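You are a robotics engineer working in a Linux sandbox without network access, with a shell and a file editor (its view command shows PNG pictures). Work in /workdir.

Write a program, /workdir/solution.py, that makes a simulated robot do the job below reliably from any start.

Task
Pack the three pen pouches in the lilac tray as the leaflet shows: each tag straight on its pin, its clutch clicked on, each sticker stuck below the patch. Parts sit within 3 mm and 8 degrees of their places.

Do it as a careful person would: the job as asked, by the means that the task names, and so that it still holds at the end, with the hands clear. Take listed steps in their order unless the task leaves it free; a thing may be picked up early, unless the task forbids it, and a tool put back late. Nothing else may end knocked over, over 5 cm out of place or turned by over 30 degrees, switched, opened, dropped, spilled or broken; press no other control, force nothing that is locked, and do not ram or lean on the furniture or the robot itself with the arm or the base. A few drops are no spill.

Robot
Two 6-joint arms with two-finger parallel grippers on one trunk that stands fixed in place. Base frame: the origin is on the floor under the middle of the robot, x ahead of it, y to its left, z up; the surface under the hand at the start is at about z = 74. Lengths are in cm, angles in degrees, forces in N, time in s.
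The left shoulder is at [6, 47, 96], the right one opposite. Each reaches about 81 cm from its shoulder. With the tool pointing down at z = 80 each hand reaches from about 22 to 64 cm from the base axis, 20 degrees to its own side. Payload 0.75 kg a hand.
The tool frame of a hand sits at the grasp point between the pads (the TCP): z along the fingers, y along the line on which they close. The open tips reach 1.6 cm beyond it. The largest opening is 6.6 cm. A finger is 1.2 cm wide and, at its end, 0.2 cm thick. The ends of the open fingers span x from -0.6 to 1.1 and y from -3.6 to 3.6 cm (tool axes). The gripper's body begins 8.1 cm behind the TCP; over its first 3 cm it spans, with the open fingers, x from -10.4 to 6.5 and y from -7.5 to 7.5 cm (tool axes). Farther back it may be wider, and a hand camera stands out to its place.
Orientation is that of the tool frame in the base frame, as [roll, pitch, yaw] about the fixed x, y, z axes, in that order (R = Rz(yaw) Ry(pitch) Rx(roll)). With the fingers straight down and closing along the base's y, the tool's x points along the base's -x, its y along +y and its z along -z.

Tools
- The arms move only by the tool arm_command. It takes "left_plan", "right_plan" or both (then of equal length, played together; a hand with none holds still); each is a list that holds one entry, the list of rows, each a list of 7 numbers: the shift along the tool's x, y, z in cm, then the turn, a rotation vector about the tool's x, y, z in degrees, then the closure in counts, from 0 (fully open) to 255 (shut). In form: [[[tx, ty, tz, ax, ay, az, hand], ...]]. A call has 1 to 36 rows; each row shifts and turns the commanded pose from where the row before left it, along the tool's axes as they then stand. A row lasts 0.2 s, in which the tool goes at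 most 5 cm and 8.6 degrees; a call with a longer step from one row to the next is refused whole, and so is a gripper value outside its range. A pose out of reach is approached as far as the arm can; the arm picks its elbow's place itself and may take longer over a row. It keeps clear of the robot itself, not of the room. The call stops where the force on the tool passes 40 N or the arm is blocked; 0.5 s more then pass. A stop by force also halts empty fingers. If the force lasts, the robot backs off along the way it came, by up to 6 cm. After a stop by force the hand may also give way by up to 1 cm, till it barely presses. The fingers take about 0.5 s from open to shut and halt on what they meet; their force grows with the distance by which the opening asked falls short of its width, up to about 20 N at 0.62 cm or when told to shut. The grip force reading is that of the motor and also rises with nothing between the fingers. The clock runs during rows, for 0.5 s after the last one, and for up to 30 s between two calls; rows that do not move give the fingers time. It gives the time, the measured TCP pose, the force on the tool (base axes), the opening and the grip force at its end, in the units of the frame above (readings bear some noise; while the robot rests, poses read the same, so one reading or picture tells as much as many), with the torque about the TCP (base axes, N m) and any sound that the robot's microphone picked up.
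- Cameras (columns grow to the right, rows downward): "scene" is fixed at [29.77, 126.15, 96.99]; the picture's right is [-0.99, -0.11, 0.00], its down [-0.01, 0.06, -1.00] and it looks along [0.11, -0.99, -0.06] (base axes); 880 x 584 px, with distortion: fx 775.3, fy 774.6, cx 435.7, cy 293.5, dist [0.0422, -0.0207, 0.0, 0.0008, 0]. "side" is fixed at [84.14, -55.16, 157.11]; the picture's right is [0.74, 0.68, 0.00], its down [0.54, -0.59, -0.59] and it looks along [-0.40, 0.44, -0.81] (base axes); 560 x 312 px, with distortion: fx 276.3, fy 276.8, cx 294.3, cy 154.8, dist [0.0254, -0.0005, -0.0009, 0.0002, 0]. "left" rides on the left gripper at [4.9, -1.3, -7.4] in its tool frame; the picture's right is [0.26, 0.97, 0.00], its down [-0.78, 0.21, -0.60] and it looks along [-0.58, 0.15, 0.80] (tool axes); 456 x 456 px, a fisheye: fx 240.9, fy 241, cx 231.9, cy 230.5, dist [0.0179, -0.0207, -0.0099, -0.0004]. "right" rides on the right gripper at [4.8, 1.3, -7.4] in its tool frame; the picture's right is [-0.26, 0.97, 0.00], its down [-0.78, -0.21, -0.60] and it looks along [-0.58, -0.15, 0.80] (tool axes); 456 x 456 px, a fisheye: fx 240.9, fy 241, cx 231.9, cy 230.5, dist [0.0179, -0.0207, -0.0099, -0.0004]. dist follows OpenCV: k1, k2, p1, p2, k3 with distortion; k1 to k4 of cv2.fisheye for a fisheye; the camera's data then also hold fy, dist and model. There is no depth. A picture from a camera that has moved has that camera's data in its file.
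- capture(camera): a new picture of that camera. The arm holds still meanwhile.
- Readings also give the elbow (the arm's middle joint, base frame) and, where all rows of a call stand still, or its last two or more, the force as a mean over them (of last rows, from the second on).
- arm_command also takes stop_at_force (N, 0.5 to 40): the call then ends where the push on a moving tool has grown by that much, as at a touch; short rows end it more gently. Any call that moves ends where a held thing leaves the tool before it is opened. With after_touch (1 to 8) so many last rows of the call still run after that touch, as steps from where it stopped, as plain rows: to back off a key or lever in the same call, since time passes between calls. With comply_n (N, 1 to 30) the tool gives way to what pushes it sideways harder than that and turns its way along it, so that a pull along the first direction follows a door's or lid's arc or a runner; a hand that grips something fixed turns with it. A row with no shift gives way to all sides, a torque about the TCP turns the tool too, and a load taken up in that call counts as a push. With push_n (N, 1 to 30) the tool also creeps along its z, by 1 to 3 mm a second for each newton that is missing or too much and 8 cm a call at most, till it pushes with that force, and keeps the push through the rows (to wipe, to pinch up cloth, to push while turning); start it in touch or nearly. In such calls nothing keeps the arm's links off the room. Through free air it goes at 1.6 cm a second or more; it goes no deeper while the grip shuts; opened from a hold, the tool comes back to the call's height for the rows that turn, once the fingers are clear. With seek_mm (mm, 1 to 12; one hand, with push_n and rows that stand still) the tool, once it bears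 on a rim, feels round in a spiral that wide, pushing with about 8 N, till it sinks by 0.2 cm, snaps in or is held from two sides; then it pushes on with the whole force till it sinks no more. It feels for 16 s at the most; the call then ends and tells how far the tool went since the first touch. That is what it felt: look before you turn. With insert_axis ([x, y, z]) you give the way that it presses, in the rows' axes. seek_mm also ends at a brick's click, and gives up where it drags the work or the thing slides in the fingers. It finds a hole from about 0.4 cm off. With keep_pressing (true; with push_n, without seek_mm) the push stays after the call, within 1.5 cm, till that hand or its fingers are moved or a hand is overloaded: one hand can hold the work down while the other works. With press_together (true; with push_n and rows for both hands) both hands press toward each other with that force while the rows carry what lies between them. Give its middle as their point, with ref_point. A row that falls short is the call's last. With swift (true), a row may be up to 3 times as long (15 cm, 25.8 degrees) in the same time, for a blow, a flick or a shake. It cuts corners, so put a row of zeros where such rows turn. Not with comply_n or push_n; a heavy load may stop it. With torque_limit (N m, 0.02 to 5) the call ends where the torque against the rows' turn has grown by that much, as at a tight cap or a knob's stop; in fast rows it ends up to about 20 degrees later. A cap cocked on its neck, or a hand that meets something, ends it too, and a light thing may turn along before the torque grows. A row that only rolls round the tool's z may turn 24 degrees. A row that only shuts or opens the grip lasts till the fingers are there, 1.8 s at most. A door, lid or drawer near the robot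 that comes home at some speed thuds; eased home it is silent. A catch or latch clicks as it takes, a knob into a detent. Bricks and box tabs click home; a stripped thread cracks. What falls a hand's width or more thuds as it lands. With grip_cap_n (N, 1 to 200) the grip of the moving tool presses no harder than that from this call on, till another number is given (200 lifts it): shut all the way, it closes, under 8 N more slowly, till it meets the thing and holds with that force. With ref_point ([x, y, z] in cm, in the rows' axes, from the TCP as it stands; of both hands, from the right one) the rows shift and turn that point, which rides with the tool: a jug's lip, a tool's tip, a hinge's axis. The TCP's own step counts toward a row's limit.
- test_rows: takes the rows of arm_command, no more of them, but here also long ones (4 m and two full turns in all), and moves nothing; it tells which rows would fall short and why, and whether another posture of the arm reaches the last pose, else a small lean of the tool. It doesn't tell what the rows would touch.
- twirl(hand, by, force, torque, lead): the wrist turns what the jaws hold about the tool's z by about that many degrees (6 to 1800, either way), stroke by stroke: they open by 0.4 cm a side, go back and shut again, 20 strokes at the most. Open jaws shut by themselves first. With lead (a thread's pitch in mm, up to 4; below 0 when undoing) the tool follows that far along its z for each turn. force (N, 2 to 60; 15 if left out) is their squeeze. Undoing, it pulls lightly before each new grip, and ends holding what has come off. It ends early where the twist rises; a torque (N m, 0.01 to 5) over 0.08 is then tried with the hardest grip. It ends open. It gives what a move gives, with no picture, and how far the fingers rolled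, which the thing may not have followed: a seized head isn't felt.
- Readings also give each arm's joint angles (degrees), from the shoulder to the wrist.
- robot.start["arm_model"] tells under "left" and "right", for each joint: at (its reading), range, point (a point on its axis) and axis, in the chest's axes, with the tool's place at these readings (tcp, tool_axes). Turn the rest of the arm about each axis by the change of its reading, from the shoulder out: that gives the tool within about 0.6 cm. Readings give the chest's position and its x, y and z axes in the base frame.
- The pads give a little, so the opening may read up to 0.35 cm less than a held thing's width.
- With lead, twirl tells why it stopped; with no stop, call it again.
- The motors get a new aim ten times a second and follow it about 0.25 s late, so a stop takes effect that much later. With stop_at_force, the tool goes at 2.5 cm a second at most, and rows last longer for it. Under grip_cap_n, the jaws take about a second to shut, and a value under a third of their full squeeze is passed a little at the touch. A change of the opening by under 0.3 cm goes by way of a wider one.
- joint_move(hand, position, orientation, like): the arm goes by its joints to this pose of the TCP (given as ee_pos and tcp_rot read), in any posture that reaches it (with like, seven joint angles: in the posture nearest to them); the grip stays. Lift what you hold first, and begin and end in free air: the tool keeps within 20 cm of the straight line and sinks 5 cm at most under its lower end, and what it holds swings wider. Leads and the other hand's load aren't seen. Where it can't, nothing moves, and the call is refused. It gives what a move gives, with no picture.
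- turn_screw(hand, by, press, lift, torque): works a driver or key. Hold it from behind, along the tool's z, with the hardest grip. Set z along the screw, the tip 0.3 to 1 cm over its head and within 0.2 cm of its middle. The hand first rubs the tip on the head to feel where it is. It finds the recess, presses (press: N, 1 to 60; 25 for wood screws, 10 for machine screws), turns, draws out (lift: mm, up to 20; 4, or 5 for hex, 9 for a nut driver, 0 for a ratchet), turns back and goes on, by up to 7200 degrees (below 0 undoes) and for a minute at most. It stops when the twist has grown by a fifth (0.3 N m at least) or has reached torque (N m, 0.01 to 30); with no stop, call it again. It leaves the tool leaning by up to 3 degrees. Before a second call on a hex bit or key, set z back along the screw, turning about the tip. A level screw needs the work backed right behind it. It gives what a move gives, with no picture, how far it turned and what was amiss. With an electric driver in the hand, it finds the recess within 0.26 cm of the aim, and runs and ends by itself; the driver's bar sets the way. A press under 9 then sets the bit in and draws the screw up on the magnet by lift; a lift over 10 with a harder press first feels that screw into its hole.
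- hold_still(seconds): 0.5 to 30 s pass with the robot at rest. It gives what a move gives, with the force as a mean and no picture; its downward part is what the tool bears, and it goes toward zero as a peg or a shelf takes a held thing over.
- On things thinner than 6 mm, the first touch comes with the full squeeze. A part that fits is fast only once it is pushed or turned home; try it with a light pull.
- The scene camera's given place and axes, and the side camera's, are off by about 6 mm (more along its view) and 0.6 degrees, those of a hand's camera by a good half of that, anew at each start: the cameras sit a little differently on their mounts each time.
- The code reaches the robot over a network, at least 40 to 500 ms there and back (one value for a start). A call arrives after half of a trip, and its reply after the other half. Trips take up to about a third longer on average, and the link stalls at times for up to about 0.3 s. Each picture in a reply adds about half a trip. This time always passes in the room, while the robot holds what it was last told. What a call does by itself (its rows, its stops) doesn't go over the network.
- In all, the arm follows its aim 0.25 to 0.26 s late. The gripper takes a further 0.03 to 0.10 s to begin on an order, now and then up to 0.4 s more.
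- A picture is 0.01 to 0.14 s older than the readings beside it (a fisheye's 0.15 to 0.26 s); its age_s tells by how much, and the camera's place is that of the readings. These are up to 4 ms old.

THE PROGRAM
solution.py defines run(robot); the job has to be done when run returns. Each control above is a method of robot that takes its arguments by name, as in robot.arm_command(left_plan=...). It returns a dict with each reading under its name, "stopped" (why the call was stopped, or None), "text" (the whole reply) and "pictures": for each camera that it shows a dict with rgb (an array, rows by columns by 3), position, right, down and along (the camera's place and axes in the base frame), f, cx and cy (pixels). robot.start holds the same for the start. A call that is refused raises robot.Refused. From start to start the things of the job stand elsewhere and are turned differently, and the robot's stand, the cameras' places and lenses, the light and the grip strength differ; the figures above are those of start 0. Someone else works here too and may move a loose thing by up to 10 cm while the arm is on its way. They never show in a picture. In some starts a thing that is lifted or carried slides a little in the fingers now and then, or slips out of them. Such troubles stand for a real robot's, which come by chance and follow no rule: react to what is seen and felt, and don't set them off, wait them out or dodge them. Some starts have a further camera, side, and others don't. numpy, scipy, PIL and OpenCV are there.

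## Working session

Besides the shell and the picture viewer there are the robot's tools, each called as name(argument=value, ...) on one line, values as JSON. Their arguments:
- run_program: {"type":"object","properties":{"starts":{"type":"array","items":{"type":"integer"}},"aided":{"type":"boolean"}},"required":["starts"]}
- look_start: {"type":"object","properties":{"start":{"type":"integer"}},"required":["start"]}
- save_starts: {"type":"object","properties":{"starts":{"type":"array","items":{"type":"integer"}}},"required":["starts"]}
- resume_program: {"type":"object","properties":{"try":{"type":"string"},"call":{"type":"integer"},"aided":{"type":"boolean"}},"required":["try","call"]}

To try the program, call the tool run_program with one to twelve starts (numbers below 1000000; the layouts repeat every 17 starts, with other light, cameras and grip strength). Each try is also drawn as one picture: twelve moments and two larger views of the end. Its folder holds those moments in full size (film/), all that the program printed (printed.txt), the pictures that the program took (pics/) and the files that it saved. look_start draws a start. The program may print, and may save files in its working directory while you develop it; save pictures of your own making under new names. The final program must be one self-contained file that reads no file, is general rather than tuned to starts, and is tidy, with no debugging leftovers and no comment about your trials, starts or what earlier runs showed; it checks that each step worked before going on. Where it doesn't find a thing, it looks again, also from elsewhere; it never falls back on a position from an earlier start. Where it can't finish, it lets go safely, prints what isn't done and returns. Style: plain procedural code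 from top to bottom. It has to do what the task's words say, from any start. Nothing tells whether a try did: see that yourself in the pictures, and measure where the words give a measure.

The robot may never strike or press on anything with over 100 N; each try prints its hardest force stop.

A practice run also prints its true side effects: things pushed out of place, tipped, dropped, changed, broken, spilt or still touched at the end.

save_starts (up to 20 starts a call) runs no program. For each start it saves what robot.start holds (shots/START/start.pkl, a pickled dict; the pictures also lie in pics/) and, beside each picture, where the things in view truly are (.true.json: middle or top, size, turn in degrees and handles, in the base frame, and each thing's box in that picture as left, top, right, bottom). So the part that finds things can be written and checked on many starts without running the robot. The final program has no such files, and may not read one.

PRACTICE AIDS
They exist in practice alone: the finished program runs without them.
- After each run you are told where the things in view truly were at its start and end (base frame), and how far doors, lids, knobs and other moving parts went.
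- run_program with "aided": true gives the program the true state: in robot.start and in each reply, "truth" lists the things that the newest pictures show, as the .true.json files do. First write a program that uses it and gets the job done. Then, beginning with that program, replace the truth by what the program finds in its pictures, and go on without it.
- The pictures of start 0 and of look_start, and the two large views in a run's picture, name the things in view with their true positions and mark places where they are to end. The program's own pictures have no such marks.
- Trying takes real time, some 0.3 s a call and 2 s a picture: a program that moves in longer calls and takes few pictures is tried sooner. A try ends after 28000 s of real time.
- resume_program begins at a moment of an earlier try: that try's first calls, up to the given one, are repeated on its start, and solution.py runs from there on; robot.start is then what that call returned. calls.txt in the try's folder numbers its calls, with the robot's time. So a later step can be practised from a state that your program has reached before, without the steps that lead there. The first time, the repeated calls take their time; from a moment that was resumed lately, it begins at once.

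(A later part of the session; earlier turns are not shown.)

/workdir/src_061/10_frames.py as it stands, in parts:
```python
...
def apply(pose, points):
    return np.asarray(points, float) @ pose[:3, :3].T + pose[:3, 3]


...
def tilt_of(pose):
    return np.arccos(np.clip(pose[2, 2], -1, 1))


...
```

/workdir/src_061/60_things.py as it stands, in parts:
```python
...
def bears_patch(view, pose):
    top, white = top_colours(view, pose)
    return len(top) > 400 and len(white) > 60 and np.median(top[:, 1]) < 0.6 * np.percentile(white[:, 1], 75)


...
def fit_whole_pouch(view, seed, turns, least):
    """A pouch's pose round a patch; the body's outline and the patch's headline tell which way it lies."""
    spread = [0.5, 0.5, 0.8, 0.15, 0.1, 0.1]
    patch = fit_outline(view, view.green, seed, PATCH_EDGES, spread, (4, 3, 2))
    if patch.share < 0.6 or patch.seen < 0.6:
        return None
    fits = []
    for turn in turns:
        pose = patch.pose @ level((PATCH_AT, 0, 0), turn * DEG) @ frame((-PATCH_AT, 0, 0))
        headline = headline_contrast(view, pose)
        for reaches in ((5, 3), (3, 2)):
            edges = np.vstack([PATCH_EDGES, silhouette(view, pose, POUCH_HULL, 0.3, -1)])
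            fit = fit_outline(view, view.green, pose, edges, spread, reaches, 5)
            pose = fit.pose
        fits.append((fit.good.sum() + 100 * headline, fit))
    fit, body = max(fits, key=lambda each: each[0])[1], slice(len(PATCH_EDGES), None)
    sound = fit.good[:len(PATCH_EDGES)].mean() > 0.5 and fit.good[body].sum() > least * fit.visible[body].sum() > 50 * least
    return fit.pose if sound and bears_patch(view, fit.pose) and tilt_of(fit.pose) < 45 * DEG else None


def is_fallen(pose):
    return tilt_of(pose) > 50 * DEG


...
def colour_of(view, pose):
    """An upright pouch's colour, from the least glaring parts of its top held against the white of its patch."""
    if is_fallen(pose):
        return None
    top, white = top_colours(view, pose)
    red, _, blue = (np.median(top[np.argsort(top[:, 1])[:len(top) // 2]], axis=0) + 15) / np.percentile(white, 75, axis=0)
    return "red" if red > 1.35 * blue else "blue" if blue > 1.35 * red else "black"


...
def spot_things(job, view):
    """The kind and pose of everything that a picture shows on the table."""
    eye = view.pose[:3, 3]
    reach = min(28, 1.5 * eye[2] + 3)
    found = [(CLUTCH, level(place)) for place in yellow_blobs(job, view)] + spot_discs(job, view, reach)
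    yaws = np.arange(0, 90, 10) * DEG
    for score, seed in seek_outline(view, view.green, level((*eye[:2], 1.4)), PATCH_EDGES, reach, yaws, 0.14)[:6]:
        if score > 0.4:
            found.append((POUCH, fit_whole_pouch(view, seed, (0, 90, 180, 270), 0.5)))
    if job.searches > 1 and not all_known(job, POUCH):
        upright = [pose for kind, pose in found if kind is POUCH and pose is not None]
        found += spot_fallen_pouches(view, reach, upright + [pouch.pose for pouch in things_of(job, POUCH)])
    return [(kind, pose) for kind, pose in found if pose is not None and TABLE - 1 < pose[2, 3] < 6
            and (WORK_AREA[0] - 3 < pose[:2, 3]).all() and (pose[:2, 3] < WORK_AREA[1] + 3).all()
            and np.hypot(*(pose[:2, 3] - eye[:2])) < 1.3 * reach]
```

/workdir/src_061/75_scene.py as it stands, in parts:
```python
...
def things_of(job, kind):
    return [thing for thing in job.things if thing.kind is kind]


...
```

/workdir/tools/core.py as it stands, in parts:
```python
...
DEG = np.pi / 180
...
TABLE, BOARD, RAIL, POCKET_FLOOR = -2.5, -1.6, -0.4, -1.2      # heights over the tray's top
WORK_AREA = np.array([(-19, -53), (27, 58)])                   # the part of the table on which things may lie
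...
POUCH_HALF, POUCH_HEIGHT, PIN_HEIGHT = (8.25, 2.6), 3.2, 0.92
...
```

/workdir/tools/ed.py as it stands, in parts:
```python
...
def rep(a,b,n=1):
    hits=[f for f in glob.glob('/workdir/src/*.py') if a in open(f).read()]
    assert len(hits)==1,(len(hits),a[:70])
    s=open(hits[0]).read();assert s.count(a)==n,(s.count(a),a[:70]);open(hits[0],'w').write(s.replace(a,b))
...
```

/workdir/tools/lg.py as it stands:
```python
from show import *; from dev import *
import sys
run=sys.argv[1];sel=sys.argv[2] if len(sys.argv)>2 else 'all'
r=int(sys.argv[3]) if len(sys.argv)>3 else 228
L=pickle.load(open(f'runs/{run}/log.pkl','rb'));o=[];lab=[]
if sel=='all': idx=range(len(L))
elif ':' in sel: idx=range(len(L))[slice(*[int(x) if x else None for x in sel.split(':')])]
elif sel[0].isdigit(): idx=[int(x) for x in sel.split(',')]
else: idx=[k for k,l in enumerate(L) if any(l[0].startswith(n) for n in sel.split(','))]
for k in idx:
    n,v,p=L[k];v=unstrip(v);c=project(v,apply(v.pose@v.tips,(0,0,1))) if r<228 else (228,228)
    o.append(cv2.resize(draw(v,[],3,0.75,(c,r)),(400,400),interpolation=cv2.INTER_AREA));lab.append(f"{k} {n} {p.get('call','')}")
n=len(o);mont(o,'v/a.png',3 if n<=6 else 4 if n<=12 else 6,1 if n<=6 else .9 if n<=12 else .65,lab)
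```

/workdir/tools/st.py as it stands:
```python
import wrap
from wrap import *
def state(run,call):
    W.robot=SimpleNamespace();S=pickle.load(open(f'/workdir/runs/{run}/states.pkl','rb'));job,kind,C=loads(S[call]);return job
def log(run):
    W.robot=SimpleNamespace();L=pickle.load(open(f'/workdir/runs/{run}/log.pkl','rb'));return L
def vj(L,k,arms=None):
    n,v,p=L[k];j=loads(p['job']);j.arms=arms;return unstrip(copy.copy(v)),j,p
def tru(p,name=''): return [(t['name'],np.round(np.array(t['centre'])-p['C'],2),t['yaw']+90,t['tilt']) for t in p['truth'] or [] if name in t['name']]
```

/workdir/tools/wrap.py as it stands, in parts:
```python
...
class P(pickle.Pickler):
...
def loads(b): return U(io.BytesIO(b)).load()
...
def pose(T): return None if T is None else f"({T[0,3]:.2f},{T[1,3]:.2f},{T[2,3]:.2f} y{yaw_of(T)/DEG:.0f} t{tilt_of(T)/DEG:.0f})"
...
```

```bash
cd /workdir && cat src/49_room.py; cd tools; python - <<'E'
from st import *
R=pickle.load(open('/workdir/v/colours2.pkl','rb'))
def feats(r):
    top,white=r[4].astype(float),r[5].astype(float)
    a=np.median(top[np.argsort(top[:,1])[:len(top)//2]],axis=0)/np.percentile(white,75,axis=0)
    return a[0]-a[1],a[2]-a[1],a[0]-a[2]
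F=np.array([feats(r) for r in R]);C=np.array([r[3] for r in R])
for j,n in enumerate(['r-g','b-g','r-b']):
    print(n)
    for c in('red','black','blue'): print('   ',c,(C==c).sum(),np.round(np.percentile(F[C==c,j],[0,1,5,50,95,99,100]),3).tolist())
L=log('063_start1012')
for k in range(17,29):
    v,j,p=vj(L,k);print(k,L[k][0],[(t.colour,np.round(t.pose[:3,3],1).tolist()) for t in things_of(j,POUCH)],np.round(v.pose[:3,3]))
E
cd ..; python tools/lg.py 063_start1012 21:29
```

```text
# ---------------------------------------------------------------- keeping clear

TABLE, BOARD, RAIL, POCKET_FLOOR = -2.5, -1.6, -0.4, -1.2      # heights over the tray's top
WORK_AREA = np.array([(-19, -53), (27, 58)])                   # the part of the table on which things may lie
LEAFLET_FOOT, LEAFLET_LEAN, SIDE_WALL = 17.0, 30 * DEG, -53.0
SAFE_HEIGHT = 6.5                                              # nothing on the table reaches up to here
RECOIL = np.array([0, -9, 6, 0, 0, 0]) * DEG
TRAY_HALF = (9.8, 12.3)
# The tray's pocket floors, ribs, sides and ends: middle of the top and half sizes.
TRAY_PARTS = ([((0, 0, POCKET_FLOOR), TRAY_HALF)] + [((0, y, 0), (9.8, 1.25)) for y in (4, -4)]
              + [((0, y, 0), (9.8, 0.8)) for y in (11.5, -11.5)] + [((x, 0, 0), (0.7, 12.3)) for x in (9.1, -9.1)])
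# Points on the gripper's body, its motor, its camera and the wrist, in the fingertips' frame.
BODY_POINTS = np.vstack([list(product(np.linspace(-10.75, 6.15, 9), np.linspace(-7.5, 7.5, 8), (-9.7, -12.7))),
                         [(x, y, z) for x, z in ((-12.5, -13.5), (6.2, -8.2), (3, -7.5), (5, -22), (-5, -22))
                          for y in (-3.2, -1.6, 0, 1.6, 3.2)]])
# The front and the top of the robot's own plate from a shoulder, and balls (middle and radius) that must stay off it.
PLATE = np.array([12.0, -12.5])
HAND_BALLS = np.array([(x, side * y, z, radius) for side in (1, -1) for x, y, z, radius in
                       ((0, 3, -3.5, 1), (0, 3, -6.5, 3.8), (0, 3, -12, 5.2), (1, 6, -8, 1), (6, 0, -9, 1.5))])


def block(pose, half):
    """An obstacle: all that lies under a rectangle in the x-y plane of a pose."""
    return SimpleNamespace(top=pose[2, 3], half=np.array([*half, 0]), into=inverse(pose))


def block_round(thing):
    upright = level(ORIGIN, yaw_of(thing.pose))
    points = apply(inverse(upright) @ thing.pose, thing.kind.hull)
    half, high = np.ptp(points, axis=0)[:2] / 2, points.max(axis=0)
    return block(upright @ frame(high - (*half, 0)), half)


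def blocks_of(job, things):
    """The table, the board, the tray, the rails and these things as obstacles."""
    blocks = [block(level((0, 0, TABLE)), (999, 999)), block(level((-0.8, 0, BOARD)), (12, 39))] + job.rails
    blocks += [block(job.tray @ frame(place), half) for place, half in TRAY_PARTS]
    for thing in things:
        pose = level(thing.pose[:3, 3]) if thing.kind is CLUTCH else thing.pose
        if tilt_of(pose) > 44 * DEG:
            blocks.append(block_round(thing))
        else:
            blocks += [block(pose @ frame(place), half) for place, half in thing.kind.parts]
    return blocks


def heights(blocks, points):
    """The height of the topmost obstacle at each point."""
    return np.max([np.where((np.abs(apply(each.into, points)) < each.half)[..., :2].all(axis=-1), each.top, TABLE)
                   for each in blocks], axis=0)


def clearance(blocks, points):
    """How far points stay from some obstacles."""
    least = 99
    for each in blocks:
        local = apply(each.into, points)
        local[:, :2] = np.abs(local[:, :2])
        least = min(least, (local - each.half).max(axis=1).min())
    return least


def finger_points(opening):
    corners = finger_corners(opening)
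    return np.vstack([np.linspace(corners[:, k], corners[:, k + 1], count).reshape(-1, 3) for k, count in enumerate((9, 3, 3))])


def from_plate(job, points):
    """How far points lie before and above the front edge of the robot's plate."""
    arm = job.arms["right"]
    return (points - apply(arm.base, arm.shoulder))[..., [0, 2]] - PLATE


def is_behind_plate(job, eyes, place):
    """Whether the robot's plate hides a place from cameras."""
    (back, up), (ahead, down) = from_plate(job, eyes).T, from_plate(job, place)
    return (back < 0.5) & (up * ahead - down * back < 1.5 * (ahead - back))


def leaflet_foot(job, y):
    """How near the leaflet's foot may come: it stands about square to the tray, beyond all that has been seen on the table."""
    seen_x, seen_y = np.transpose(job.before_leaflet)
    return np.maximum(LEAFLET_FOOT, (seen_x + 1.5 - 0.27 * np.abs(y[:, None] - seen_y)).max(axis=1))


def body_clearance(job, blocks, tip):
    """How far the gripper's body stays from obstacles, the leaning leaflet, the side wall and the robot's plate."""
    points = apply(tip, BODY_POINTS)
    x, y, z = points.T
    wall = min(SIDE_WALL, apply(job.arms["right"].base, job.arms["right"].shoulder)[1] - 15)
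    plate = np.linalg.norm(np.maximum(from_plate(job, apply(tip, HAND_BALLS[:, :3])), 0), axis=1) - HAND_BALLS[:, 3] - 0.5
    return min(clearance(blocks, points), (leaflet_foot(job, y) + (z - TABLE) * np.tan(LEAFLET_LEAN) - x).min() + 1,
               (y - wall).min(), plate.min())


def is_clear(job, arm, tip, margin):
    """Whether the hand, with what it carries, keeps a margin all round at this pose."""
    blocks = blocks_of(job, job.things)
    return (clearance(blocks, apply(tip, np.vstack([finger_points(arm.opening), *arm.load]))) > margin
            and body_clearance(job, blocks, tip) > margin)


def travel(job, arm, tip):
    """Go up, across and down to a pose in free air, with the other arm out of the way; a stopped arm draws up and back."""
    if job.working not in (arm, None):
        park(job, job.working)
    job.working, here = arm, frame(place_of(arm), arm.meant)
    if apart(here, tip) < 9 and np.linalg.norm(turn_between(here, tip)) < 20 * DEG:
        corners = [raised(pose, max(here[2, 3], tip[2, 3] + 0.5) - pose[2, 3]) for pose in (here, tip)]
        if all(is_clear(job, arm, frame(place, arm.meant), 0.8) for place in np.linspace(*np.array(corners)[:, :3, 3], 5)):
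            return go(arm, *corners, tip, step=2)
    points = np.vstack([BODY_POINTS, finger_points(arm.opening), *arm.load])
    lifts = [max(0, SAFE_HEIGHT + 0.5 - apply(pose, points)[:, 2].min()) for pose in (here, tip)]
    ways = []
    for more, draw in ((0, 0), (2, 0), (5, 0), (10, 0), (6, 7), (14, 14)):
        corners = [shifted(pose, about_z(heading(arm, pose[:3, 3])) @ (-draw, 0, lift + more))
                   for pose, lift in zip((here, tip), lifts)]
        across = [tip_pose(arm, q) for q in np.linspace(*joints_for(arm, np.array(corners)), 14)[1:-1]]
        room = min(min(apply(pose, points)[:, 2].min() - SAFE_HEIGHT, body_clearance(job, [], pose)) for pose in across)
        ways.append((room, [raised(here, lifts[0]), *corners, raised(tip, lifts[1]), tip]))
        if room > 0:
            break
    arrived = go(arm, *max(ways, key=lambda way: way[0])[1])
    if not arrived:
        follow(arm, [arm.q + RECOIL], 1.5)
    return arrived


def park(job, arm):
    for _ in range(4):
        job.working = arm
        if travel(job, arm, pointing(apply(arm.base, arm.shoulder + (22, 0, 2)))):
            job.working = None
            return
    raise RuntimeError(f"the {arm.hand} arm can't get clear")


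def look_at(job, place, distance, swing=0, face=None):
    """A picture of a place, with open fingertips pointing at it from about that far; face is an upright side to be seen."""
    options = []
    for arm, turn, pitch, more in product(job.arms.values(), (0, -30, 30), range(0, 56, 11), (0, 4, 8, 14, 22)):
        tip = backed(pointing(place, heading(arm, place) + (turn + swing) * DEG, pitch * DEG), distance + more)
        eye = (tip @ inverse(arm.tips))[:3, 3]
        hidden = is_behind_plate(job, eye, place) + (0 if face is None else max(0, 0.75 - abs(facing(face, eye))))
        cost = strain(arm, tip) + (pitch / 25) ** 2 + abs(turn) / 40 + more / 3 + (arm is not job.working) + 20 * hidden
        options.append((cost, arm, tip))
    options.sort(key=lambda option: option[0])
    _, arm, tip = next((option for option in options if is_clear(job, *option[1:], 3)), options[0])
    travel(job, arm, tip)
    if arm.closure:
        set_fingers(arm, FULL_OPENING)
    return look(arm)


def viewpoint(job, arm, tip, marks, lift):
    """A pose near tip, turned like it and higher by lift or more, from which the hand's camera sees the marks."""
    view = altered(arm.view, pose=inverse(arm.tips), tips=arm.tips, opening=arm.opening, clear=arm.view.lens.copy())
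    mask_fingers(view)
    for points in arm.load:
        mask_out(view, points)
    shifts = np.array(list(product((0, -2, 2, -4, 4, -6), (0, -2, 2, -4, 4), (0, 1.5, 3, 5, 8))))
    poses = np.array([shifted(tip, shift + (0, 0, lift)) for shift in shifts])
    hidden = np.array([np.mean(sample(view.clear, project(view, apply(inverse(pose), marks))) < 0.9) for pose in poses])
    hidden += 1.0 * is_behind_plate(job, (poses @ inverse(arm.tips))[:, :3, 3], marks.mean(axis=0))
    costs = np.linalg.norm(shifts, axis=1) / 4 + 15 * hidden + strain(arm, poses) / 2
    return next((pose for pose in poses[np.argsort(costs)] if is_clear(job, arm, pose, 1.2)), raised(tip, lift + 5))


r-g
    red 421 [0.15, 0.178, 0.201, 0.301, 0.383, 0.439, 0.5]
    black 277 [-0.003, -0.0, 0.002, 0.008, 0.019, 0.034, 0.053]
    blue 393 [-0.111, -0.095, -0.085, -0.069, -0.045, -0.004, 0.101]
b-g
    red 421 [-0.005, 0.002, 0.01, 0.028, 0.04, 0.047, 0.054]
    black 277 [-0.035, -0.025, -0.01, -0.001, 0.004, 0.006, 0.006]
    blue 393 [0.105, 0.128, 0.152, 0.221, 0.261, 0.29, 0.31]
r-b
    red 421 [0.124, 0.162, 0.184, 0.278, 0.345, 0.403, 0.477]
    black 277 [-0.008, -0.004, -0.001, 0.009, 0.026, 0.053, 0.068]
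    blue 393 [-0.42, -0.379, -0.345, -0.291, -0.2, -0.147, -0.004]
17 calibrate [] [-21.   5.  13.]
18 search [] [-4. 28. 20.]
19 search [('black', [-1.2, 26.5, 1.6]), ('red', [1.2, 40.1, 1.6]), ('blue', [-0.8, 18.1, 1.6])] [-12.  25.  20.]
20 search [('black', [-1.2, 26.5, 1.6]), ('red', [1.2, 40.1, 1.6]), ('blue', [-0.8, 18.1, 1.6])] [-0. 30. 17.]
21 search [('black', [-1.2, 26.5, 1.6]), ('red', [1.2, 40.1, 1.6]), ('blue', [-0.8, 18.0, 1.6])] [ 5. 41. 20.]
22 search [('black', [-1.2, 26.5, 1.6]), ('red', [1.2, 40.1, 1.5]), ('blue', [-0.8, 18.0, 1.6])] [-12.  42.  21.]
23 search [('black', [-1.2, 26.5, 1.6]), ('red', [1.2, 40.1, 1.5]), ('blue', [-0.8, 18.0, 1.6])] [-12.  -3.  20.]
24 search [('black', [-1.2, 26.5, 1.6]), ('red', [1.2, 40.1, 1.5]), ('blue', [-0.8, 18.0, 1.6])] [ 2. -4. 19.]
25 search [('black', [-1.2, 26.5, 1.6]), ('red', [1.2, 40.1, 1.5]), ('blue', [-0.8, 18.0, 1.6]), ('blue', [29.6, -1.3, -0.5])] [  5. -22.  21.]
26 search [('black', [-1.2, 26.5, 1.6]), ('red', [1.2, 40.1, 1.5]), ('blue', [-0.8, 18.0, 1.6]), ('blue', [29.6, -1.3, -0.5])] [-13. -22.  21.]
27 find_again [('black', [-1.2, 26.5, 1.6]), ('red', [1.2, 40.1, 1.5]), ('blue', [-0.8, 18.0, 1.6]), ('blue', [29.6, -1.3, -0.5])] [17. -1. 14.]
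28 find_again [('black', [-1.2, 26.5, 1.6]), ('red', [1.2, 40.1, 1.5]), ('blue', [-0.8, 18.0, 1.6]), ('blue', [29.6, -1.3, -0.5])] [16. -1.  8.]
```

View /workdir/v/a.png

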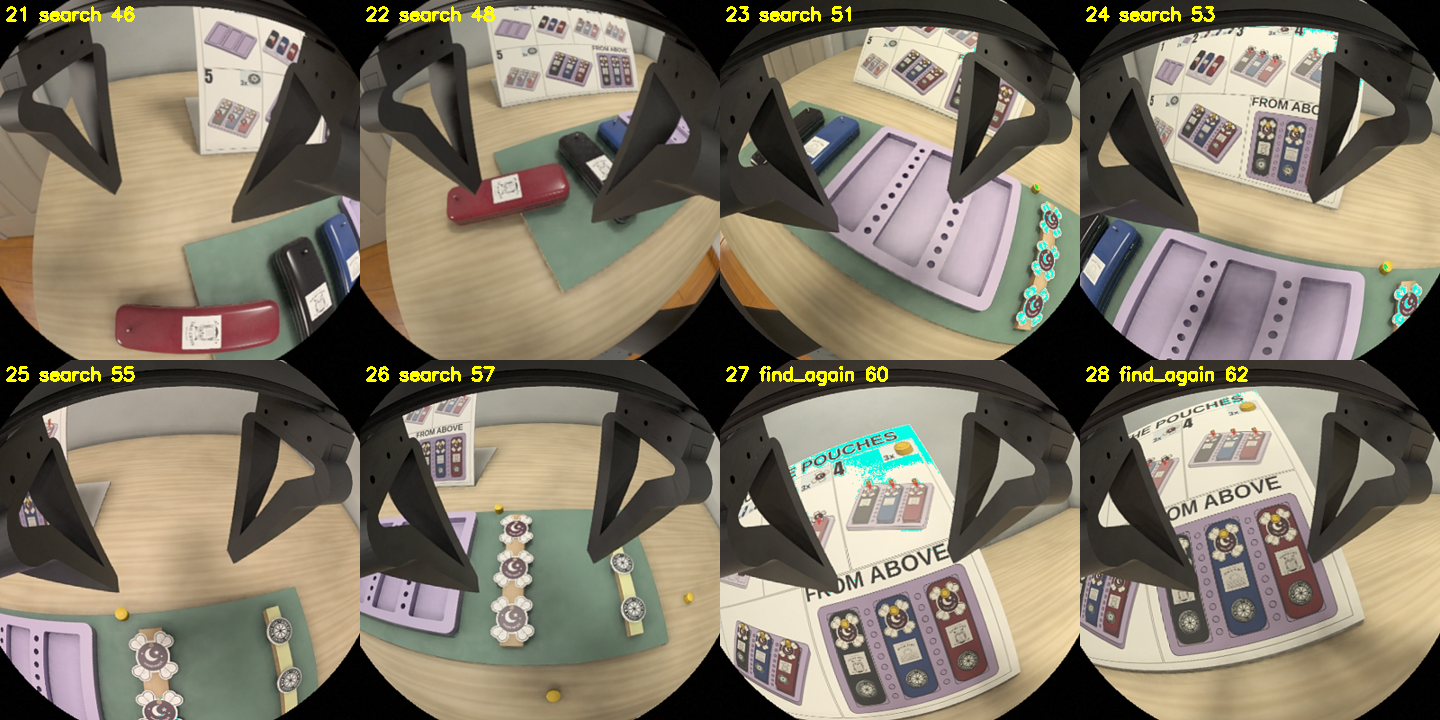

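```bash
cd /workdir/tools && cat > t62.py <<'E'
"""phantoms: things noted with no true counterpart"""
from st import *
import glob,os,sys
runs=[os.path.basename(os.path.dirname(f)) for f in sorted(glob.glob('/workdir/runs/*/log.pkl')) if os.path.basename(os.path.dirname(f))[:3]>=sys.argv[1]]
far=[];zs={}
for run in runs:
    L=log(run);seen=set();allT=[]
    for k,(n,v,p) in enumerate(L):
        if not p.get('truth') or p.get('C') is None: continue
        j=loads(p['job'])
        T=[t for q in L[max(0,k-12):k+2] if q[2].get('truth') and q[2].get('C') is not None for t in tru(q[2]) if 'leaflet' not in t[0]]
        for t in j.things:
            if t.home: continue
            key=(t.kind.name,*np.round(t.pose[:3,3],2))
            if key in seen: continue
            seen.add(key)
            c=[(np.linalg.norm((x[1]-t.pose[:3,3])[:2]),x) for x in T if t.kind.name in x[0]]
            d=min(c,key=lambda e:e[0]) if c else (99,None)
            if d[0]>2.5: print(run,k,L[k-1][0],t.kind.name,t.colour,np.round(t.pose[:3,3],1),'tilt',round(tilt_of(t.pose)/DEG),'nearest',round(d[0],1))
            else:
                if t.pose[0,3]>15: far.append((run,t.kind.name,np.round(t.pose[:3,3],1).tolist()))
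                if t.kind is POUCH and not is_fallen(t.pose): zs.setdefault('p',[]).append((t.pose[2,3],t.pose[2,3]-d[1][1][2],t.pose[0,3]))
print(len(runs));print(sorted({(f[1],round(f[2][0]),round(f[2][1])) for f in far}))
print(np.percentile(np.array(zs['p']),[0,1,50,99,100],axis=0))
E
time python t62.py 051; python - <<'E'
import json,glob,numpy as np
for s in range(17):
    fs=glob.glob(f'/workdir/shots/{s}/pics/*.true.json')+glob.glob(f'/workdir/shots/{s}/*.true.json')
    T={}
    for f in fs:
        d=json.load(open(f));d=d['things'] if isinstance(d,dict) else d
        for t in d: T[(t['name'],tuple(t['centre']))]=t
    tr=[t for t in T.values() if 'tray' in t['name']]
    if not tr: print(s,'none',len(fs));continue
    c=np.array(tr[0]['centre']);
    print(s,[(t['name'][:7],np.round(np.array(t['centre'])-c,0)[:2].tolist(),t.get('yaw')) for t in T.values() if 'leaflet' in t['name'] or ('tray' not in t['name'] and t['centre'][0]-c[0]>12 and abs(t['centre'][1]-c[1])<60 and t['centre'][2]<85 and any(k in t['name'] for k in('pouch','clutch','tag','sticker')))])
E
```

```text
051_start105 96 search pouch blue [7.  5.7 1.9] tilt 14 nearest 7.5
051_start105 132 search pouch blue [7.  5.8 2. ] tilt 14 nearest 7.4
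054_start206 0 check clutch None [ -7.5 -43.3  -1.8] tilt 0 nearest 24.9
056_start205 24 search pouch blue [29.8 -0.1 -0.3] tilt 6 nearest 35.5
063_start1001 62 search pouch black [ -3.8 -19.1  -0.3] tilt 5 nearest 27.3
063_start1001 87 search tag None [  3.8 -14.9   1.9] tilt 6 nearest 4.6
063_start1001 87 search tag None [ -2.  -14.9   1.9] tilt 0 nearest 4.2
063_start1001 87 search tag None [ -7.6 -15.    1.9] tilt 6 nearest 4.0
063_start1001 100 search tag None [ -8.4 -15.2   1.9] tilt 5 nearest 3.9
063_start1001 126 search tag None [  3.8 -14.9   2. ] tilt 0 nearest 4.6
063_start1001 126 search tag None [ -1.9 -15.    2. ] tilt 5 nearest 4.2
063_start1012 25 search pouch blue [29.6 -1.3 -0.5] tilt 6 nearest 36.0
52
[('clutch', 16, -40), ('clutch', 17, -19), ('clutch', 20, -38), ('clutch', 20, -13), ('clutch', 21, -20), ('clutch', 21, -13)]
[[  0.38   0.59 -12.62]
 [  0.62   0.77 -11.34]
 [  1.7    1.1   -0.01]
 [  3.27   1.75  11.79]
 [  3.3    1.85  12.12]]
0 [('pin clu', [16.0, -40.0], -105.0)]
1 [('pin clu', [21.0, -20.0], -175.0)]
2 []
3 []
4 [('pin clu', [14.0, -14.0], -14.0)]
5 []
6 [('pin clu', [21.0, -13.0], -177.0)]
7 [('pin clu', [20.0, -38.0], -66.0), ('pin clu', [14.0, -22.0], -91.0)]
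8 []
9 []
10 [('pin clu', [12.0, -29.0], 23.0)]
11 [('pin clu', [15.0, -29.0], -132.0)]
12 [('pin clu', [14.0, -6.0], -37.0), ('pin clu', [12.0, -24.0], 77.0)]
13 [('pin clu', [12.0, -29.0], -115.0), ('pin clu', [15.0, -35.0], -86.0), ('pin clu', [15.0, -18.0], 162.0)]
14 [('pin clu', [14.0, -11.0], 171.0), ('pin clu', [12.0, -7.0], -127.0)]
15 [('pin clu', [14.0, -29.0], -97.0), ('pin clu', [17.0, -19.0], -132.0), ('tagging', [34.0, 8.0], -87.0)]
16 [('pin clu', [15.0, -5.0], -150.0)]
real	0m9.147s
user	0m6.060s
sys	0m2.633s
```

```bash
cd /workdir/tools && cat > t63.py <<'E'
"""what is spotted beyond the tray, with no limit on the area"""
from st import *
import glob,os,sys
from multiprocessing import Pool
core.WORK_AREA=np.array([(-19,-53),(60,58)])
def one(run):
    L=log(run);out=[];lf=None
    for n,v,p in L:
        if p.get('truth') and p.get('C') is not None:
            t=tru(p,'leaflet')
            if t: lf=(t[0][1].tolist(),t[0][2])
    for k,(n,v,p) in enumerate(L):
        if n!='search' or not p.get('truth') or v.pose[0,3]<-6 or abs(v.pose[1,3])>33: continue
        v,j,p=vj(L,k);j.searches=1
        for kind,pose in spot_things(j,v):
            if pose[0,3]>14 and not any(np.linalg.norm((t[1]-pose[:3,3])[:2])<2.5 for t in tru(p,kind.name)):
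                out.append((run,k,kind.name,np.round(pose[:3,3],1).tolist(),np.round(v.pose[:3,3]).tolist()))
    return run,lf,out
if __name__=='__main__':
    runs=[os.path.basename(os.path.dirname(f)) for f in sorted(glob.glob('/workdir/runs/*/log.pkl')) if os.path.basename(os.path.dirname(f))[:3]>=sys.argv[1]]
    with Pool(2) as P:
        for run,lf,out in P.map(one,runs):
            if lf: print(run,int(run.split('start')[1])%17,lf)
            for o in out: print('   ',o)
E
time timeout 570 python t63.py 053
```

```text
053_start204 0 ([32.7, 5.3, 10.8], -11.0)
053_start205 1 ([34.4, 10.0, 10.8], -17.0)
053_start206 2 ([35.6, -3.2, 10.8], 15.0)
053_start207 3 ([35.4, 8.3, 10.8], -18.0)
053_start208 4 ([35.8, -6.5, 10.8], 2.0)
053_start209 5 ([37.2, -5.4, 10.8], 11.0)
054_start206 2 ([35.6, -3.2, 10.8], 15.0)
055_start210 6 ([34.4, -6.4, 10.8], 0.0)
055_start211 7 ([35.6, -5.7, 10.8], 7.0)
    ('055_start211', 86, 'pouch', [34.9, -19.6, 0.5], [5.0, -20.0, 22.0])
    ('055_start211', 86, 'pouch', [35.0, -18.1, 0.4], [5.0, -20.0, 22.0])
    ('055_start211', 108, 'pouch', [33.6, -14.2, 0.9], [5.0, -24.0, 22.0])
055_start213 9 ([31.9, 10.6, 10.8], -7.0)
055_start214 10 ([34.0, -8.9, 10.8], -7.0)
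    ('055_start214', 24, 'clutch', [39.7, -27.8, -1.8], [6.0, -20.0, 20.0])
    ('055_start214', 24, 'clutch', [40.6, -21.1, -1.8], [6.0, -20.0, 20.0])
    ('055_start214', 24, 'clutch', [41.5, -14.3, -1.8], [6.0, -20.0, 20.0])
055_start216 12 ([36.3, 10.0, 10.8], -1.0)
055_start218 14 ([32.6, -5.3, 10.8], 20.0)
    ('055_start218', 24, 'pouch', [33.2, -15.1, 1.0], [6.0, -22.0, 21.0])
055_start219 15 ([34.1, 7.7, 10.8], 3.0)
055_start220 16 ([34.5, -5.7, 10.8], 8.0)
    ('055_start220', 24, 'pouch', [34.2, -14.2, 0.3], [6.0, -22.0, 21.0])
    ('055_start220', 24, 'pouch', [33.8, -19.4, 0.9], [6.0, -22.0, 21.0])
056_start205 1 ([34.4, 10.0, 10.8], -17.0)
    ('056_start205', 23, 'pouch', [29.8, -0.1, -0.3], [2.0, -4.0, 20.0])
056_start209 5 ([37.2, -5.4, 10.8], 11.0)
056_start212 8 ([32.4, -3.9, 10.8], -13.0)
056_start215 11 ([34.4, -0.9, 10.8], 11.0)
056_start217 13 ([32.4, -11.4, 10.8], 3.0)
    ('056_start217', 24, 'clutch', [41.2, -18.6, -1.8], [6.0, -23.0, 20.0])
056_start221 0 ([32.7, 5.3, 10.8], -11.0)
056_start222 1 ([34.4, 10.0, 10.8], -17.0)
056_start223 2 ([35.6, -3.2, 10.8], 15.0)
056_start224 3 ([35.4, 8.3, 10.8], -18.0)
056_start225 4 ([35.8, -6.6, 10.8], 2.0)
060_start215 11 ([34.4, -0.9, 10.8], 11.0)
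061_start231 10 ([34.0, -8.9, 10.8], -7.0)
    ('061_start231', 24, 'clutch', [39.8, -28.0, -1.8], [6.0, -20.0, 20.0])
    ('061_start231', 24, 'clutch', [40.6, -21.3, -1.8], [6.0, -20.0, 20.0])
    ('061_start231', 24, 'clutch', [41.5, -14.5, -1.8], [6.0, -20.0, 20.0])
061_start232 11 ([34.4, -0.9, 10.8], 11.0)
061_start235 14 ([32.6, -5.3, 10.8], 20.0)
    ('061_start235', 24, 'pouch', [35.0, -14.6, -0.1], [5.0, -22.0, 20.0])
061_start240 2 ([35.6, -3.2, 10.8], 15.0)
061_start242 4 ([35.8, -6.5, 10.8], 2.0)
061_start249 11 ([34.4, -0.9, 10.8], 11.0)
061_start257 2 ([35.6, -3.2, 10.8], 15.0)
061_start259 4 ([35.8, -6.6, 10.8], 2.0)
063_start1001 15 ([34.1, 7.7, 10.8], 3.0)
063_start1002 16 ([34.5, -5.7, 10.8], 8.0)
063_start1003 0 ([32.7, 5.3, 10.8], -11.0)
063_start1004 1 ([34.4, 10.0, 10.8], -17.0)
063_start1005 2 ([35.6, -3.2, 10.8], 15.0)
063_start1006 3 ([35.4, 8.3, 10.8], -18.0)
063_start1007 4 ([35.8, -6.6, 10.8], 2.0)
063_start1008 5 ([37.2, -5.4, 10.8], 11.0)
063_start1009 6 ([34.4, -6.4, 10.8], 0.0)
063_start1010 7 ([35.7, -5.7, 10.8], 7.0)
063_start1011 8 ([32.4, -3.9, 10.8], -13.0)
063_start1012 9 ([35.5, 12.8, 10.8], -1.0)
    ('063_start1012', 24, 'pouch', [29.6, -1.3, -0.5], [2.0, -4.0, 19.0])
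real	4m16.396s
user	7m39.983s
sys	0m4.736s
```

```bash
cd /workdir && cat > /tmp/e1.py <<'E'
import sys;sys.path.insert(0,'/workdir/tools')
from ed import *
rep('''    red, _, blue = (np.median(top[np.argsort(top[:, 1])[:len(top) // 2]], axis=0) + 15) / np.percentile(white, 75, axis=0)
    return "red" if red > 1.35 * blue else "blue" if blue > 1.35 * red else "black"''',
'''    red, green, blue = np.median(top[np.argsort(top[:, 1])[:len(top) // 2]], axis=0) / np.percentile(white, 75, axis=0)
    return "red" if red > max(green + 0.1, blue) else "blue" if blue > green + 0.055 else "black"''')
rep('''    return fit.pose if sound and bears_patch(view, fit.pose) and tilt_of(fit.pose) < 45 * DEG else None''',
'''    upright = tilt_of(fit.pose) < 45 * DEG and fit.pose[2, 3] > TABLE + POUCH_HEIGHT - 0.7
    return fit.pose if sound and upright and bears_patch(view, fit.pose) else None''')
rep('''    """The kind and pose of everything that a picture shows on the table."""''',
'''    """The kind and pose of everything that a picture shows on the table; the leaflet's drawings seem to lie beyond it."""''')
rep('''            and (WORK_AREA[0] - 3 < pose[:2, 3]).all() and (pose[:2, 3] < WORK_AREA[1] + 3).all()
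''','''            and (WORK_AREA[0] - 3 < pose[:2, 3]).all() and pose[1, 3] < WORK_AREA[1, 1] + 3
            and apply(pose, kind.hull)[:, 0].max() < WORK_AREA[1, 0] + 3
''')
E
python /tmp/e1.py && sh tools/build.sh; cat tools/devsol.py tools/build.sh; cat src/20_arm.py src/30_motion.py
```

```text
import sys; sys.path.insert(0,'/workdir/tools')
import wrap
def run(robot): wrap.main(robot,limit=1100)
#!/bin/sh
cd /workdir; cat src/[0-9]*.py > tools/core.py
# ---------------------------------------------------------------- arm model

JOINTS = [0, 1, 3, 4, 5, 6]
FINGERTIP = (0.35, 0, 1.6)            # the point between the ends of the fingers, from the TCP
# Spread of an arm's unknowns: joint zeros; sag of shoulder, elbow and wrist; camera mount; base.
ERROR_SPREAD = np.r_[np.array([1.5, 1.0, 1.0, 4.0, 4.0, 2.0, 0.4, 0.3, 0.2]) * DEG,
                     0.5, 0.5, 0.8, [0.6 * DEG] * 3, [2.5] * 3, [0.4 * DEG, 0.4 * DEG, 2 * DEG]]
MOUNT, BASE = slice(9, 15), slice(15, 21)
# How far a joint's command leads the joint when it moves down and when it moves up.
SLACK = np.array([[-0.28, -1.55, -0.3, -0.1, -0.3, -0.2], [0.28, 0.15, 0.45, 0.1, -0.1, 0.2]]) * DEG
SLACK_DOUBT = np.array([0.3, 1.5, 1.0, 0.4, 0.4, 0.4]) * DEG
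TIGHTEST = np.array([180, 180, 151, 180, 180, 180]) * DEG   # bent any more, the elbow brings the hand against its own arm
STRAIGHTEST = 16 * DEG                                    # bent any less, the elbow locks
TRAY_GUESS = np.array([46, -12, 76.5])                    # where, in the base frame, the search for the tray begins


def new_arm(robot, hand):
    start = robot.start
    model = start["arm_model"][hand]
    points = np.array(model["point"])[JOINTS]
    at = np.array(model["at"])[JOINTS] * DEG
    upper = points[2] - points[1]
    arm = SimpleNamespace(
        robot=robot, hand=hand, side=np.sign(model["axis"][0][2]),
        shoulder=points[1] + start["chest position"], upper=np.linalg.norm(upper),
        bend=np.arctan2(np.hypot(*upper[:2]), upper[2]) - at[1],
        fore=np.linalg.norm(points[4] - points[2]), wrist=np.linalg.norm(model["tcp"] - points[4]),
        limits=np.array(model["range"])[JOINTS].T * DEG, slack=SLACK.copy(), closure=0, drag=4.0, load=[], heard="",
        errors=np.zeros(len(ERROR_SPREAD)), base=frame(-TRAY_GUESS), sightings=[], fingers_seen=False)
    take_readings(arm, start)
    arm.aim = arm.q.copy()
    arm.mount = inverse(forward(arm, arm.q)) @ stated_camera(start["pictures"][hand])
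    arm.tips = inverse(arm.mount) @ frame(FINGERTIP)
    arm.meant = tip_pose(arm)[:3, :3]
    arm.view = view_of(arm, start["pictures"][hand])
    return arm


def forward(arm, q):
    """The TCP's pose in the base frame for the joint angles q."""
    swing = about_z(arm.side * q[0])
    a, b = q[1] + arm.bend, q[1] + q[2]
    wrist = arm.shoulder + swing @ (arm.upper * np.sin(a) + arm.fore * np.sin(b), 0,
                                    arm.upper * np.cos(a) + arm.fore * np.cos(b))
    axes = swing @ about_y(b) @ about_z(arm.side * q[3]) @ about_y(q[4]) @ about_z(arm.side * q[5])
    return frame(wrist + arm.wrist * axes[:, 2], axes)


def backward(arm, pose):
    """The joint angles for TCP poses in the base frame, or for the nearest ones within reach."""
    x, y, z = np.moveaxis(pose[..., :3, 3] - arm.wrist * pose[..., :3, 2] - arm.shoulder, -1, 0)
    span = np.clip(np.sqrt(x * x + y * y + z * z), 5, (arm.upper + arm.fore) * np.cos(STRAIGHTEST / 2))
    swing, lean = np.arctan2(y, x), np.arctan2(np.hypot(x, y), z)
    upper = lean - np.arccos((arm.upper ** 2 + span ** 2 - arm.fore ** 2) / (2 * arm.upper * span)) - arm.bend
    fore = lean + np.arccos((arm.fore ** 2 + span ** 2 - arm.upper ** 2) / (2 * arm.fore * span))
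    east, north, up = np.moveaxis(pose[..., :3, :3], (-2, -1), (0, 1))
    ahead, aside = np.cos(swing) * east + np.sin(swing) * north, np.cos(swing) * north - np.sin(swing) * east
    across, along = np.cos(fore) * ahead - np.sin(fore) * up, np.sin(fore) * ahead + np.cos(fore) * up
    return np.stack([arm.side * swing, upper, fore - upper, arm.side * np.arctan2(aside[2], across[2]),
                     np.arccos(np.clip(along[2], -1, 1)), arm.side * np.arctan2(along[1], -along[0])], axis=-1)


def jacobian(arm, q):
    pose = forward(arm, q)
    columns = []
    for step in np.eye(6) * 1e-5:
        near = forward(arm, q + step)
        spin = near[:3, :3] @ pose[:3, :3].T
        columns.append(np.r_[near[:3, 3] - pose[:3, 3], spin[2, 1], spin[0, 2], spin[1, 0]] / 1e-5)
    return np.array(columns).T


def sharpened(arm, q, read, turn_error):
    """Blend rounded joint angles with a finer reading of the TCP's pose."""
    pose = forward(arm, q)
    weight = np.repeat([1 / 0.012, 1 / turn_error], 3)
    slope = jacobian(arm, q) * weight[:, None]
    miss = np.r_[read[:3, 3] - pose[:3, 3], turn_between(pose, read)] * weight
    return q + np.linalg.solve(slope.T @ slope + np.eye(6) / 0.001 ** 2, slope.T @ miss)


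def take_readings(arm, reply):
    axes = Rotation.from_euler("xyz", reply[arm.hand + "_tcp_rot"], degrees=True).as_matrix()
    arm.q = sharpened(arm, np.array(reply[arm.hand + "_joint angles"])[JOINTS] * DEG,
                      frame(reply[arm.hand + "_ee_pos"], axes), 0.001)
    arm.opening = reply[arm.hand + "_opening"]
    arm.force = np.array(reply.get(arm.hand + "_mean force", reply[arm.hand + "_wrist_force"]))
    arm.heard += str(reply.get("heard") or "")


def joint_errors(arm, q, errors):
    """What has to be added to the read joint angles to get the true ones."""
    upper, fore, roll, nod = q[..., 1] + arm.bend, q[..., 1] + q[..., 2], arm.side * q[..., 3], q[..., 4]
    sag = errors[8] + 0.25 * DEG
    return errors[:6] + np.stack([0 * nod,
                                  errors[6] * (np.sin(upper) + 0.6 * np.sin(fore) - 1.3),
                                  errors[7] * (np.sin(fore) - 1),
                                  -sag * arm.side * np.sin(fore) * np.sin(roll) * np.sin(nod),
                                  sag * (np.cos(fore) * np.sin(nod) + np.sin(fore) * np.cos(roll) * np.cos(nod)),
                                  0 * nod], axis=-1)


def camera_pose(arm, q=None, errors=None):
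    """The hand camera's true pose in the world."""
    q = arm.q if q is None else q
    errors = arm.errors if errors is None else errors
    return (twist(errors[BASE]) @ arm.base @ forward(arm, q + joint_errors(arm, q, errors))
            @ arm.mount @ twist(errors[MOUNT]))


def tip_pose(arm, q=None):
    """The true pose, in the world, of the point between the fingertips."""
    return camera_pose(arm, q) @ arm.tips


def joints_for(arm, tip):
    """The joint readings at which the fingertips are at this world pose."""
    q = backward(arm, inverse(twist(arm.errors[BASE]) @ arm.base) @ tip
                 @ inverse(arm.mount @ twist(arm.errors[MOUNT]) @ arm.tips))
    return q - joint_errors(arm, q - arm.errors[:6], arm.errors)


def strain(arm, tip):
    """A cost for reaching poses: it grows toward a stretched elbow and the joints' stops, and is endless beyond."""
    q = joints_for(arm, tip)
    room = 2.5 * np.minimum(q - arm.limits[0], np.minimum(arm.limits[1], TIGHTEST) - q).min(axis=-1)
    ease = np.minimum(room, np.minimum(q[..., 2] - arm.bend - 14 * DEG, 2 * q[..., 4] - 20 * DEG)) / DEG
    twisted = (q[..., 3] / (90 * DEG)) ** 2 + (q[..., 5] / (140 * DEG)) ** 2
    return np.where(ease < 5, np.inf, (np.maximum(0, 26 - ease) / 12) ** 2 + twisted)


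def heading(arm, place):
    """The direction from the arm's shoulder to a place."""
    x, y, _ = place - apply(arm.base, arm.shoulder)
    return np.arctan2(y, x)


# ---------------------------------------------------------------- motion

def play(arm, aims, closure=None, still=2, **options):
    """Lead the arm through joint commands, one row each, and read where it has come to rest."""
    closures = np.broadcast_to(arm.closure if closure is None else closure, len(aims) + still)
    rows, pose = [], forward(arm, arm.aim)
    for aim in aims:
        following = forward(arm, aim)
        step = inverse(pose) @ following
        rows.append([*step[:3, 3], *Rotation.from_matrix(step[:3, :3]).as_rotvec(degrees=True)])
        pose = following
    rows = np.column_stack([rows + [[0] * 6] * still, closures]).astype(float).tolist()
    for first in range(0, len(rows), 36):
        reply = arm.robot.arm_command(**{arm.hand + "_plan": [rows[first:first + 36]]}, **options)
        take_readings(arm, reply)
        stopped = reply["stopped"] or any("out of reach" in name for name in reply)
        if stopped:
            break
    arm.closure = closures[-1]
    if stopped:
        arm.aim = arm.q.copy()
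    elif len(aims):
        arm.aim = np.array(aims[-1])
    return not stopped


def in_rows(arm, corners, step):
    """Cut a path through joint space into rows no longer than step, with a soft start and stop."""
    path = np.vstack([corners[:1]] + [np.linspace(a, b, 7)[1:] for a, b in zip(corners[:-1], corners[1:])])
    poses = [forward(arm, q) for q in path]
    needs = [max(np.linalg.norm(b[:3, 3] - a[:3, 3]) / step, np.linalg.norm(turn_between(a, b)) / (7 * DEG),
                 np.abs(change[:3]).max() / (1.5 * step * DEG), np.abs(change).max() / (9 * DEG)) + 1e-6
             for a, b, change in zip(poses[:-1], poses[1:], np.diff(path, axis=0))]
    marks = np.r_[0, np.cumsum(needs)]
    count = int(marks[-1]) + 4
    speeds = np.minimum(1, (np.minimum(np.arange(count), np.arange(count)[::-1]) + 0.5) / 3)
    reached = np.cumsum(speeds) / speeds.sum() * marks[-1]
    return list(np.stack([np.interp(reached, marks, column) for column in path.T], axis=1))


def learn_slack(arm, before):
    """A joint that has just moved shows where that edge of its slack lies.

    A lead far outside the usual slack means that the robot's command isn't where it was taken to be.
    """
    lead = np.clip(arm.aim - arm.q, SLACK[0] - SLACK_DOUBT, SLACK[1] + SLACK_DOUBT)
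    moved, width = arm.q - before, SLACK[1] - SLACK[0]
    low = np.clip(arm.slack[0], lead - width, lead)
    low = np.where(moved > 0.1 * DEG, lead - width, np.where(moved < -0.1 * DEG, lead, low))
    arm.aim, arm.slack = arm.q + lead, np.array([low, low + width])


def follow(arm, path, step=3.0):
    """Move through joint positions, with the slack of each joint that moves taken up."""
    corners, before, q, lead = [arm.aim], arm.q, arm.q, arm.slack.mean(axis=0)
    for following in np.clip(path, arm.limits[0] + 0.5 * DEG, arm.limits[1] - 0.5 * DEG):
        before, q = q, following
        lead = np.where(np.abs(q - before) < 0.012 * DEG, lead, np.where(q > before, arm.slack[1], arm.slack[0]))
        corners.append(q + lead)
    arrived = play(arm, in_rows(arm, corners, step))
    if arrived:
        learn_slack(arm, np.where((arm.q - before) * (q - before) > 0, before, arm.q))
    return arrived


def go(arm, *tips, step=3.0):
    arm.meant = tips[-1][:3, :3]
    return follow(arm, [joints_for(arm, tip) for tip in tips], step)


def rise(arm, height):
    """Lift the fingertips straight up, turned as they are; the joints' slack is taken up first."""
    path = joints_for(arm, np.array([raised(tip_pose(arm), lift) for lift in (0, 0.05, height / 3, height * 2 / 3, height)]))
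    return follow(arm, arm.q + path[1:] - path[0], 1.0)


def slide(arm, *shifts, still=2):
    """Shift the commanded pose without turning it; small turns would jolt the wrist."""
    pose, aims = forward(arm, arm.aim), []
    for shift in shifts:
        count = max(1, round(np.linalg.norm(shift) / 0.4))
        aims += [backward(arm, shifted(pose, np.multiply(shift, (k + 1) / count))) for k in range(count)]
        pose = shifted(pose, shift)
    return play(arm, aims, still=still)


def place_of(arm, point=ORIGIN):
    """Where a point that rides with the fingertips is."""
    return apply(tip_pose(arm), point)


def sink_to(arm, height, point=ORIGIN, push=4.0, step=0.6, within=0.12, still=2):
    """Lower a point that rides with the fingertips to a height; False if it meets something or stalls first."""
    lefts = [np.inf] * 10
    for _ in range(40):
        lefts.append(place_of(arm, point)[2] - height)
        if lefts[-1] < within:
            return True
        before = arm.q
        if (lefts[-11] - lefts[-1] < 0.25 or not slide(arm, (0, 0, -np.clip(0.85 * lefts[-1], 0.2, step)), still=still)
                or arm.force[2] > arm.drag + push):
            break
        if arm.force[2] < arm.drag + 0.7:
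            learn_slack(arm, before)
    return False


def home_in(arm, goal, point=ORIGIN, tolerance=0.15, tries=7):
    """Bring a point that rides with the fingertips onto a goal in free air, from above.

    The joints stick, so a small miss can't be corrected in place: the hand draws back and comes in
    again the same way, with its command shifted by what was missed.  On the way down it feels how
    much of the force reading is the joints' own drag.
    """
    aside = about_z(heading(arm, goal))[:, 1]
    goal = goal + 0.04 * aside                    # the arm's swing creeps on a little the way it came
    for attempt in range(tries):
        shift = (goal - place_of(arm, point)) * (1 if attempt < 2 else 0.6) + (0, 0, 0.15)
        if not slide(arm, (0, 0, shift[2] + 2), shift * (1, 1, 0) + 0.9 * aside, -0.9 * aside - (0, 0, 0.8), (0, 0, -1.2)):
            return False
        arm.drag = np.clip(arm.force[2], arm.drag if attempt else 2, 5)
        if not sink_to(arm, goal[2], point, within=0.3):
            return False
        miss = goal - place_of(arm, point)
        if np.hypot(*miss[:2]) < tolerance + 0.012 * attempt and miss[2] < 0.25:
            break
    return np.hypot(*miss[:2]) < tolerance + 0.15


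def closure_for(opening):
    return np.clip(np.round(255 * (1 - opening / FULL_OPENING)), 0, 255)


def set_fingers(arm, opening, squeeze=20):
    return play(arm, [], closure_for(opening), still=6, grip_cap_n=squeeze)
```

```bash
cd /workdir/tools && python - <<'E'
from st import *
R=pickle.load(open('/workdir/v/colours2.pkl','rb'))
bad=0
for r in R:
    top,white=r[4].astype(float),r[5].astype(float)
    red,green,blue=np.median(top[np.argsort(top[:,1])[:len(top)//2]],axis=0)/np.percentile(white,75,axis=0)
    c="red" if red > max(green + 0.1, blue) else "blue" if blue > green + 0.055 else "black"
    if c!=r[3]: bad+=1;print(r[:4],c)
print(bad,len(R))
for run,k in(('063_start1012',24),('056_start205',23),('063_start1001',61),('063_start1001',18)):
    v,j,p=vj(log(run),k);j.searches=3
    print([(kk.name,np.round(P[:3,3],1).tolist()) for kk,P in spot_things(j,v)])
E
cd ..; cmp solution.py tools/devsol.py
```

```text
0 1091
[('clutch', [10.9, -15.7, -0.9]), ('pouch', [-0.8, 16.8, 2.6])]
[('clutch', [21.0, -20.0, -1.8])]
[('pouch', [-0.4, 8.1, 2.4])]
[('pouch', [5.9, 32.0, 1.6]), ('pouch', [1.1, 20.0, 1.8])]
```

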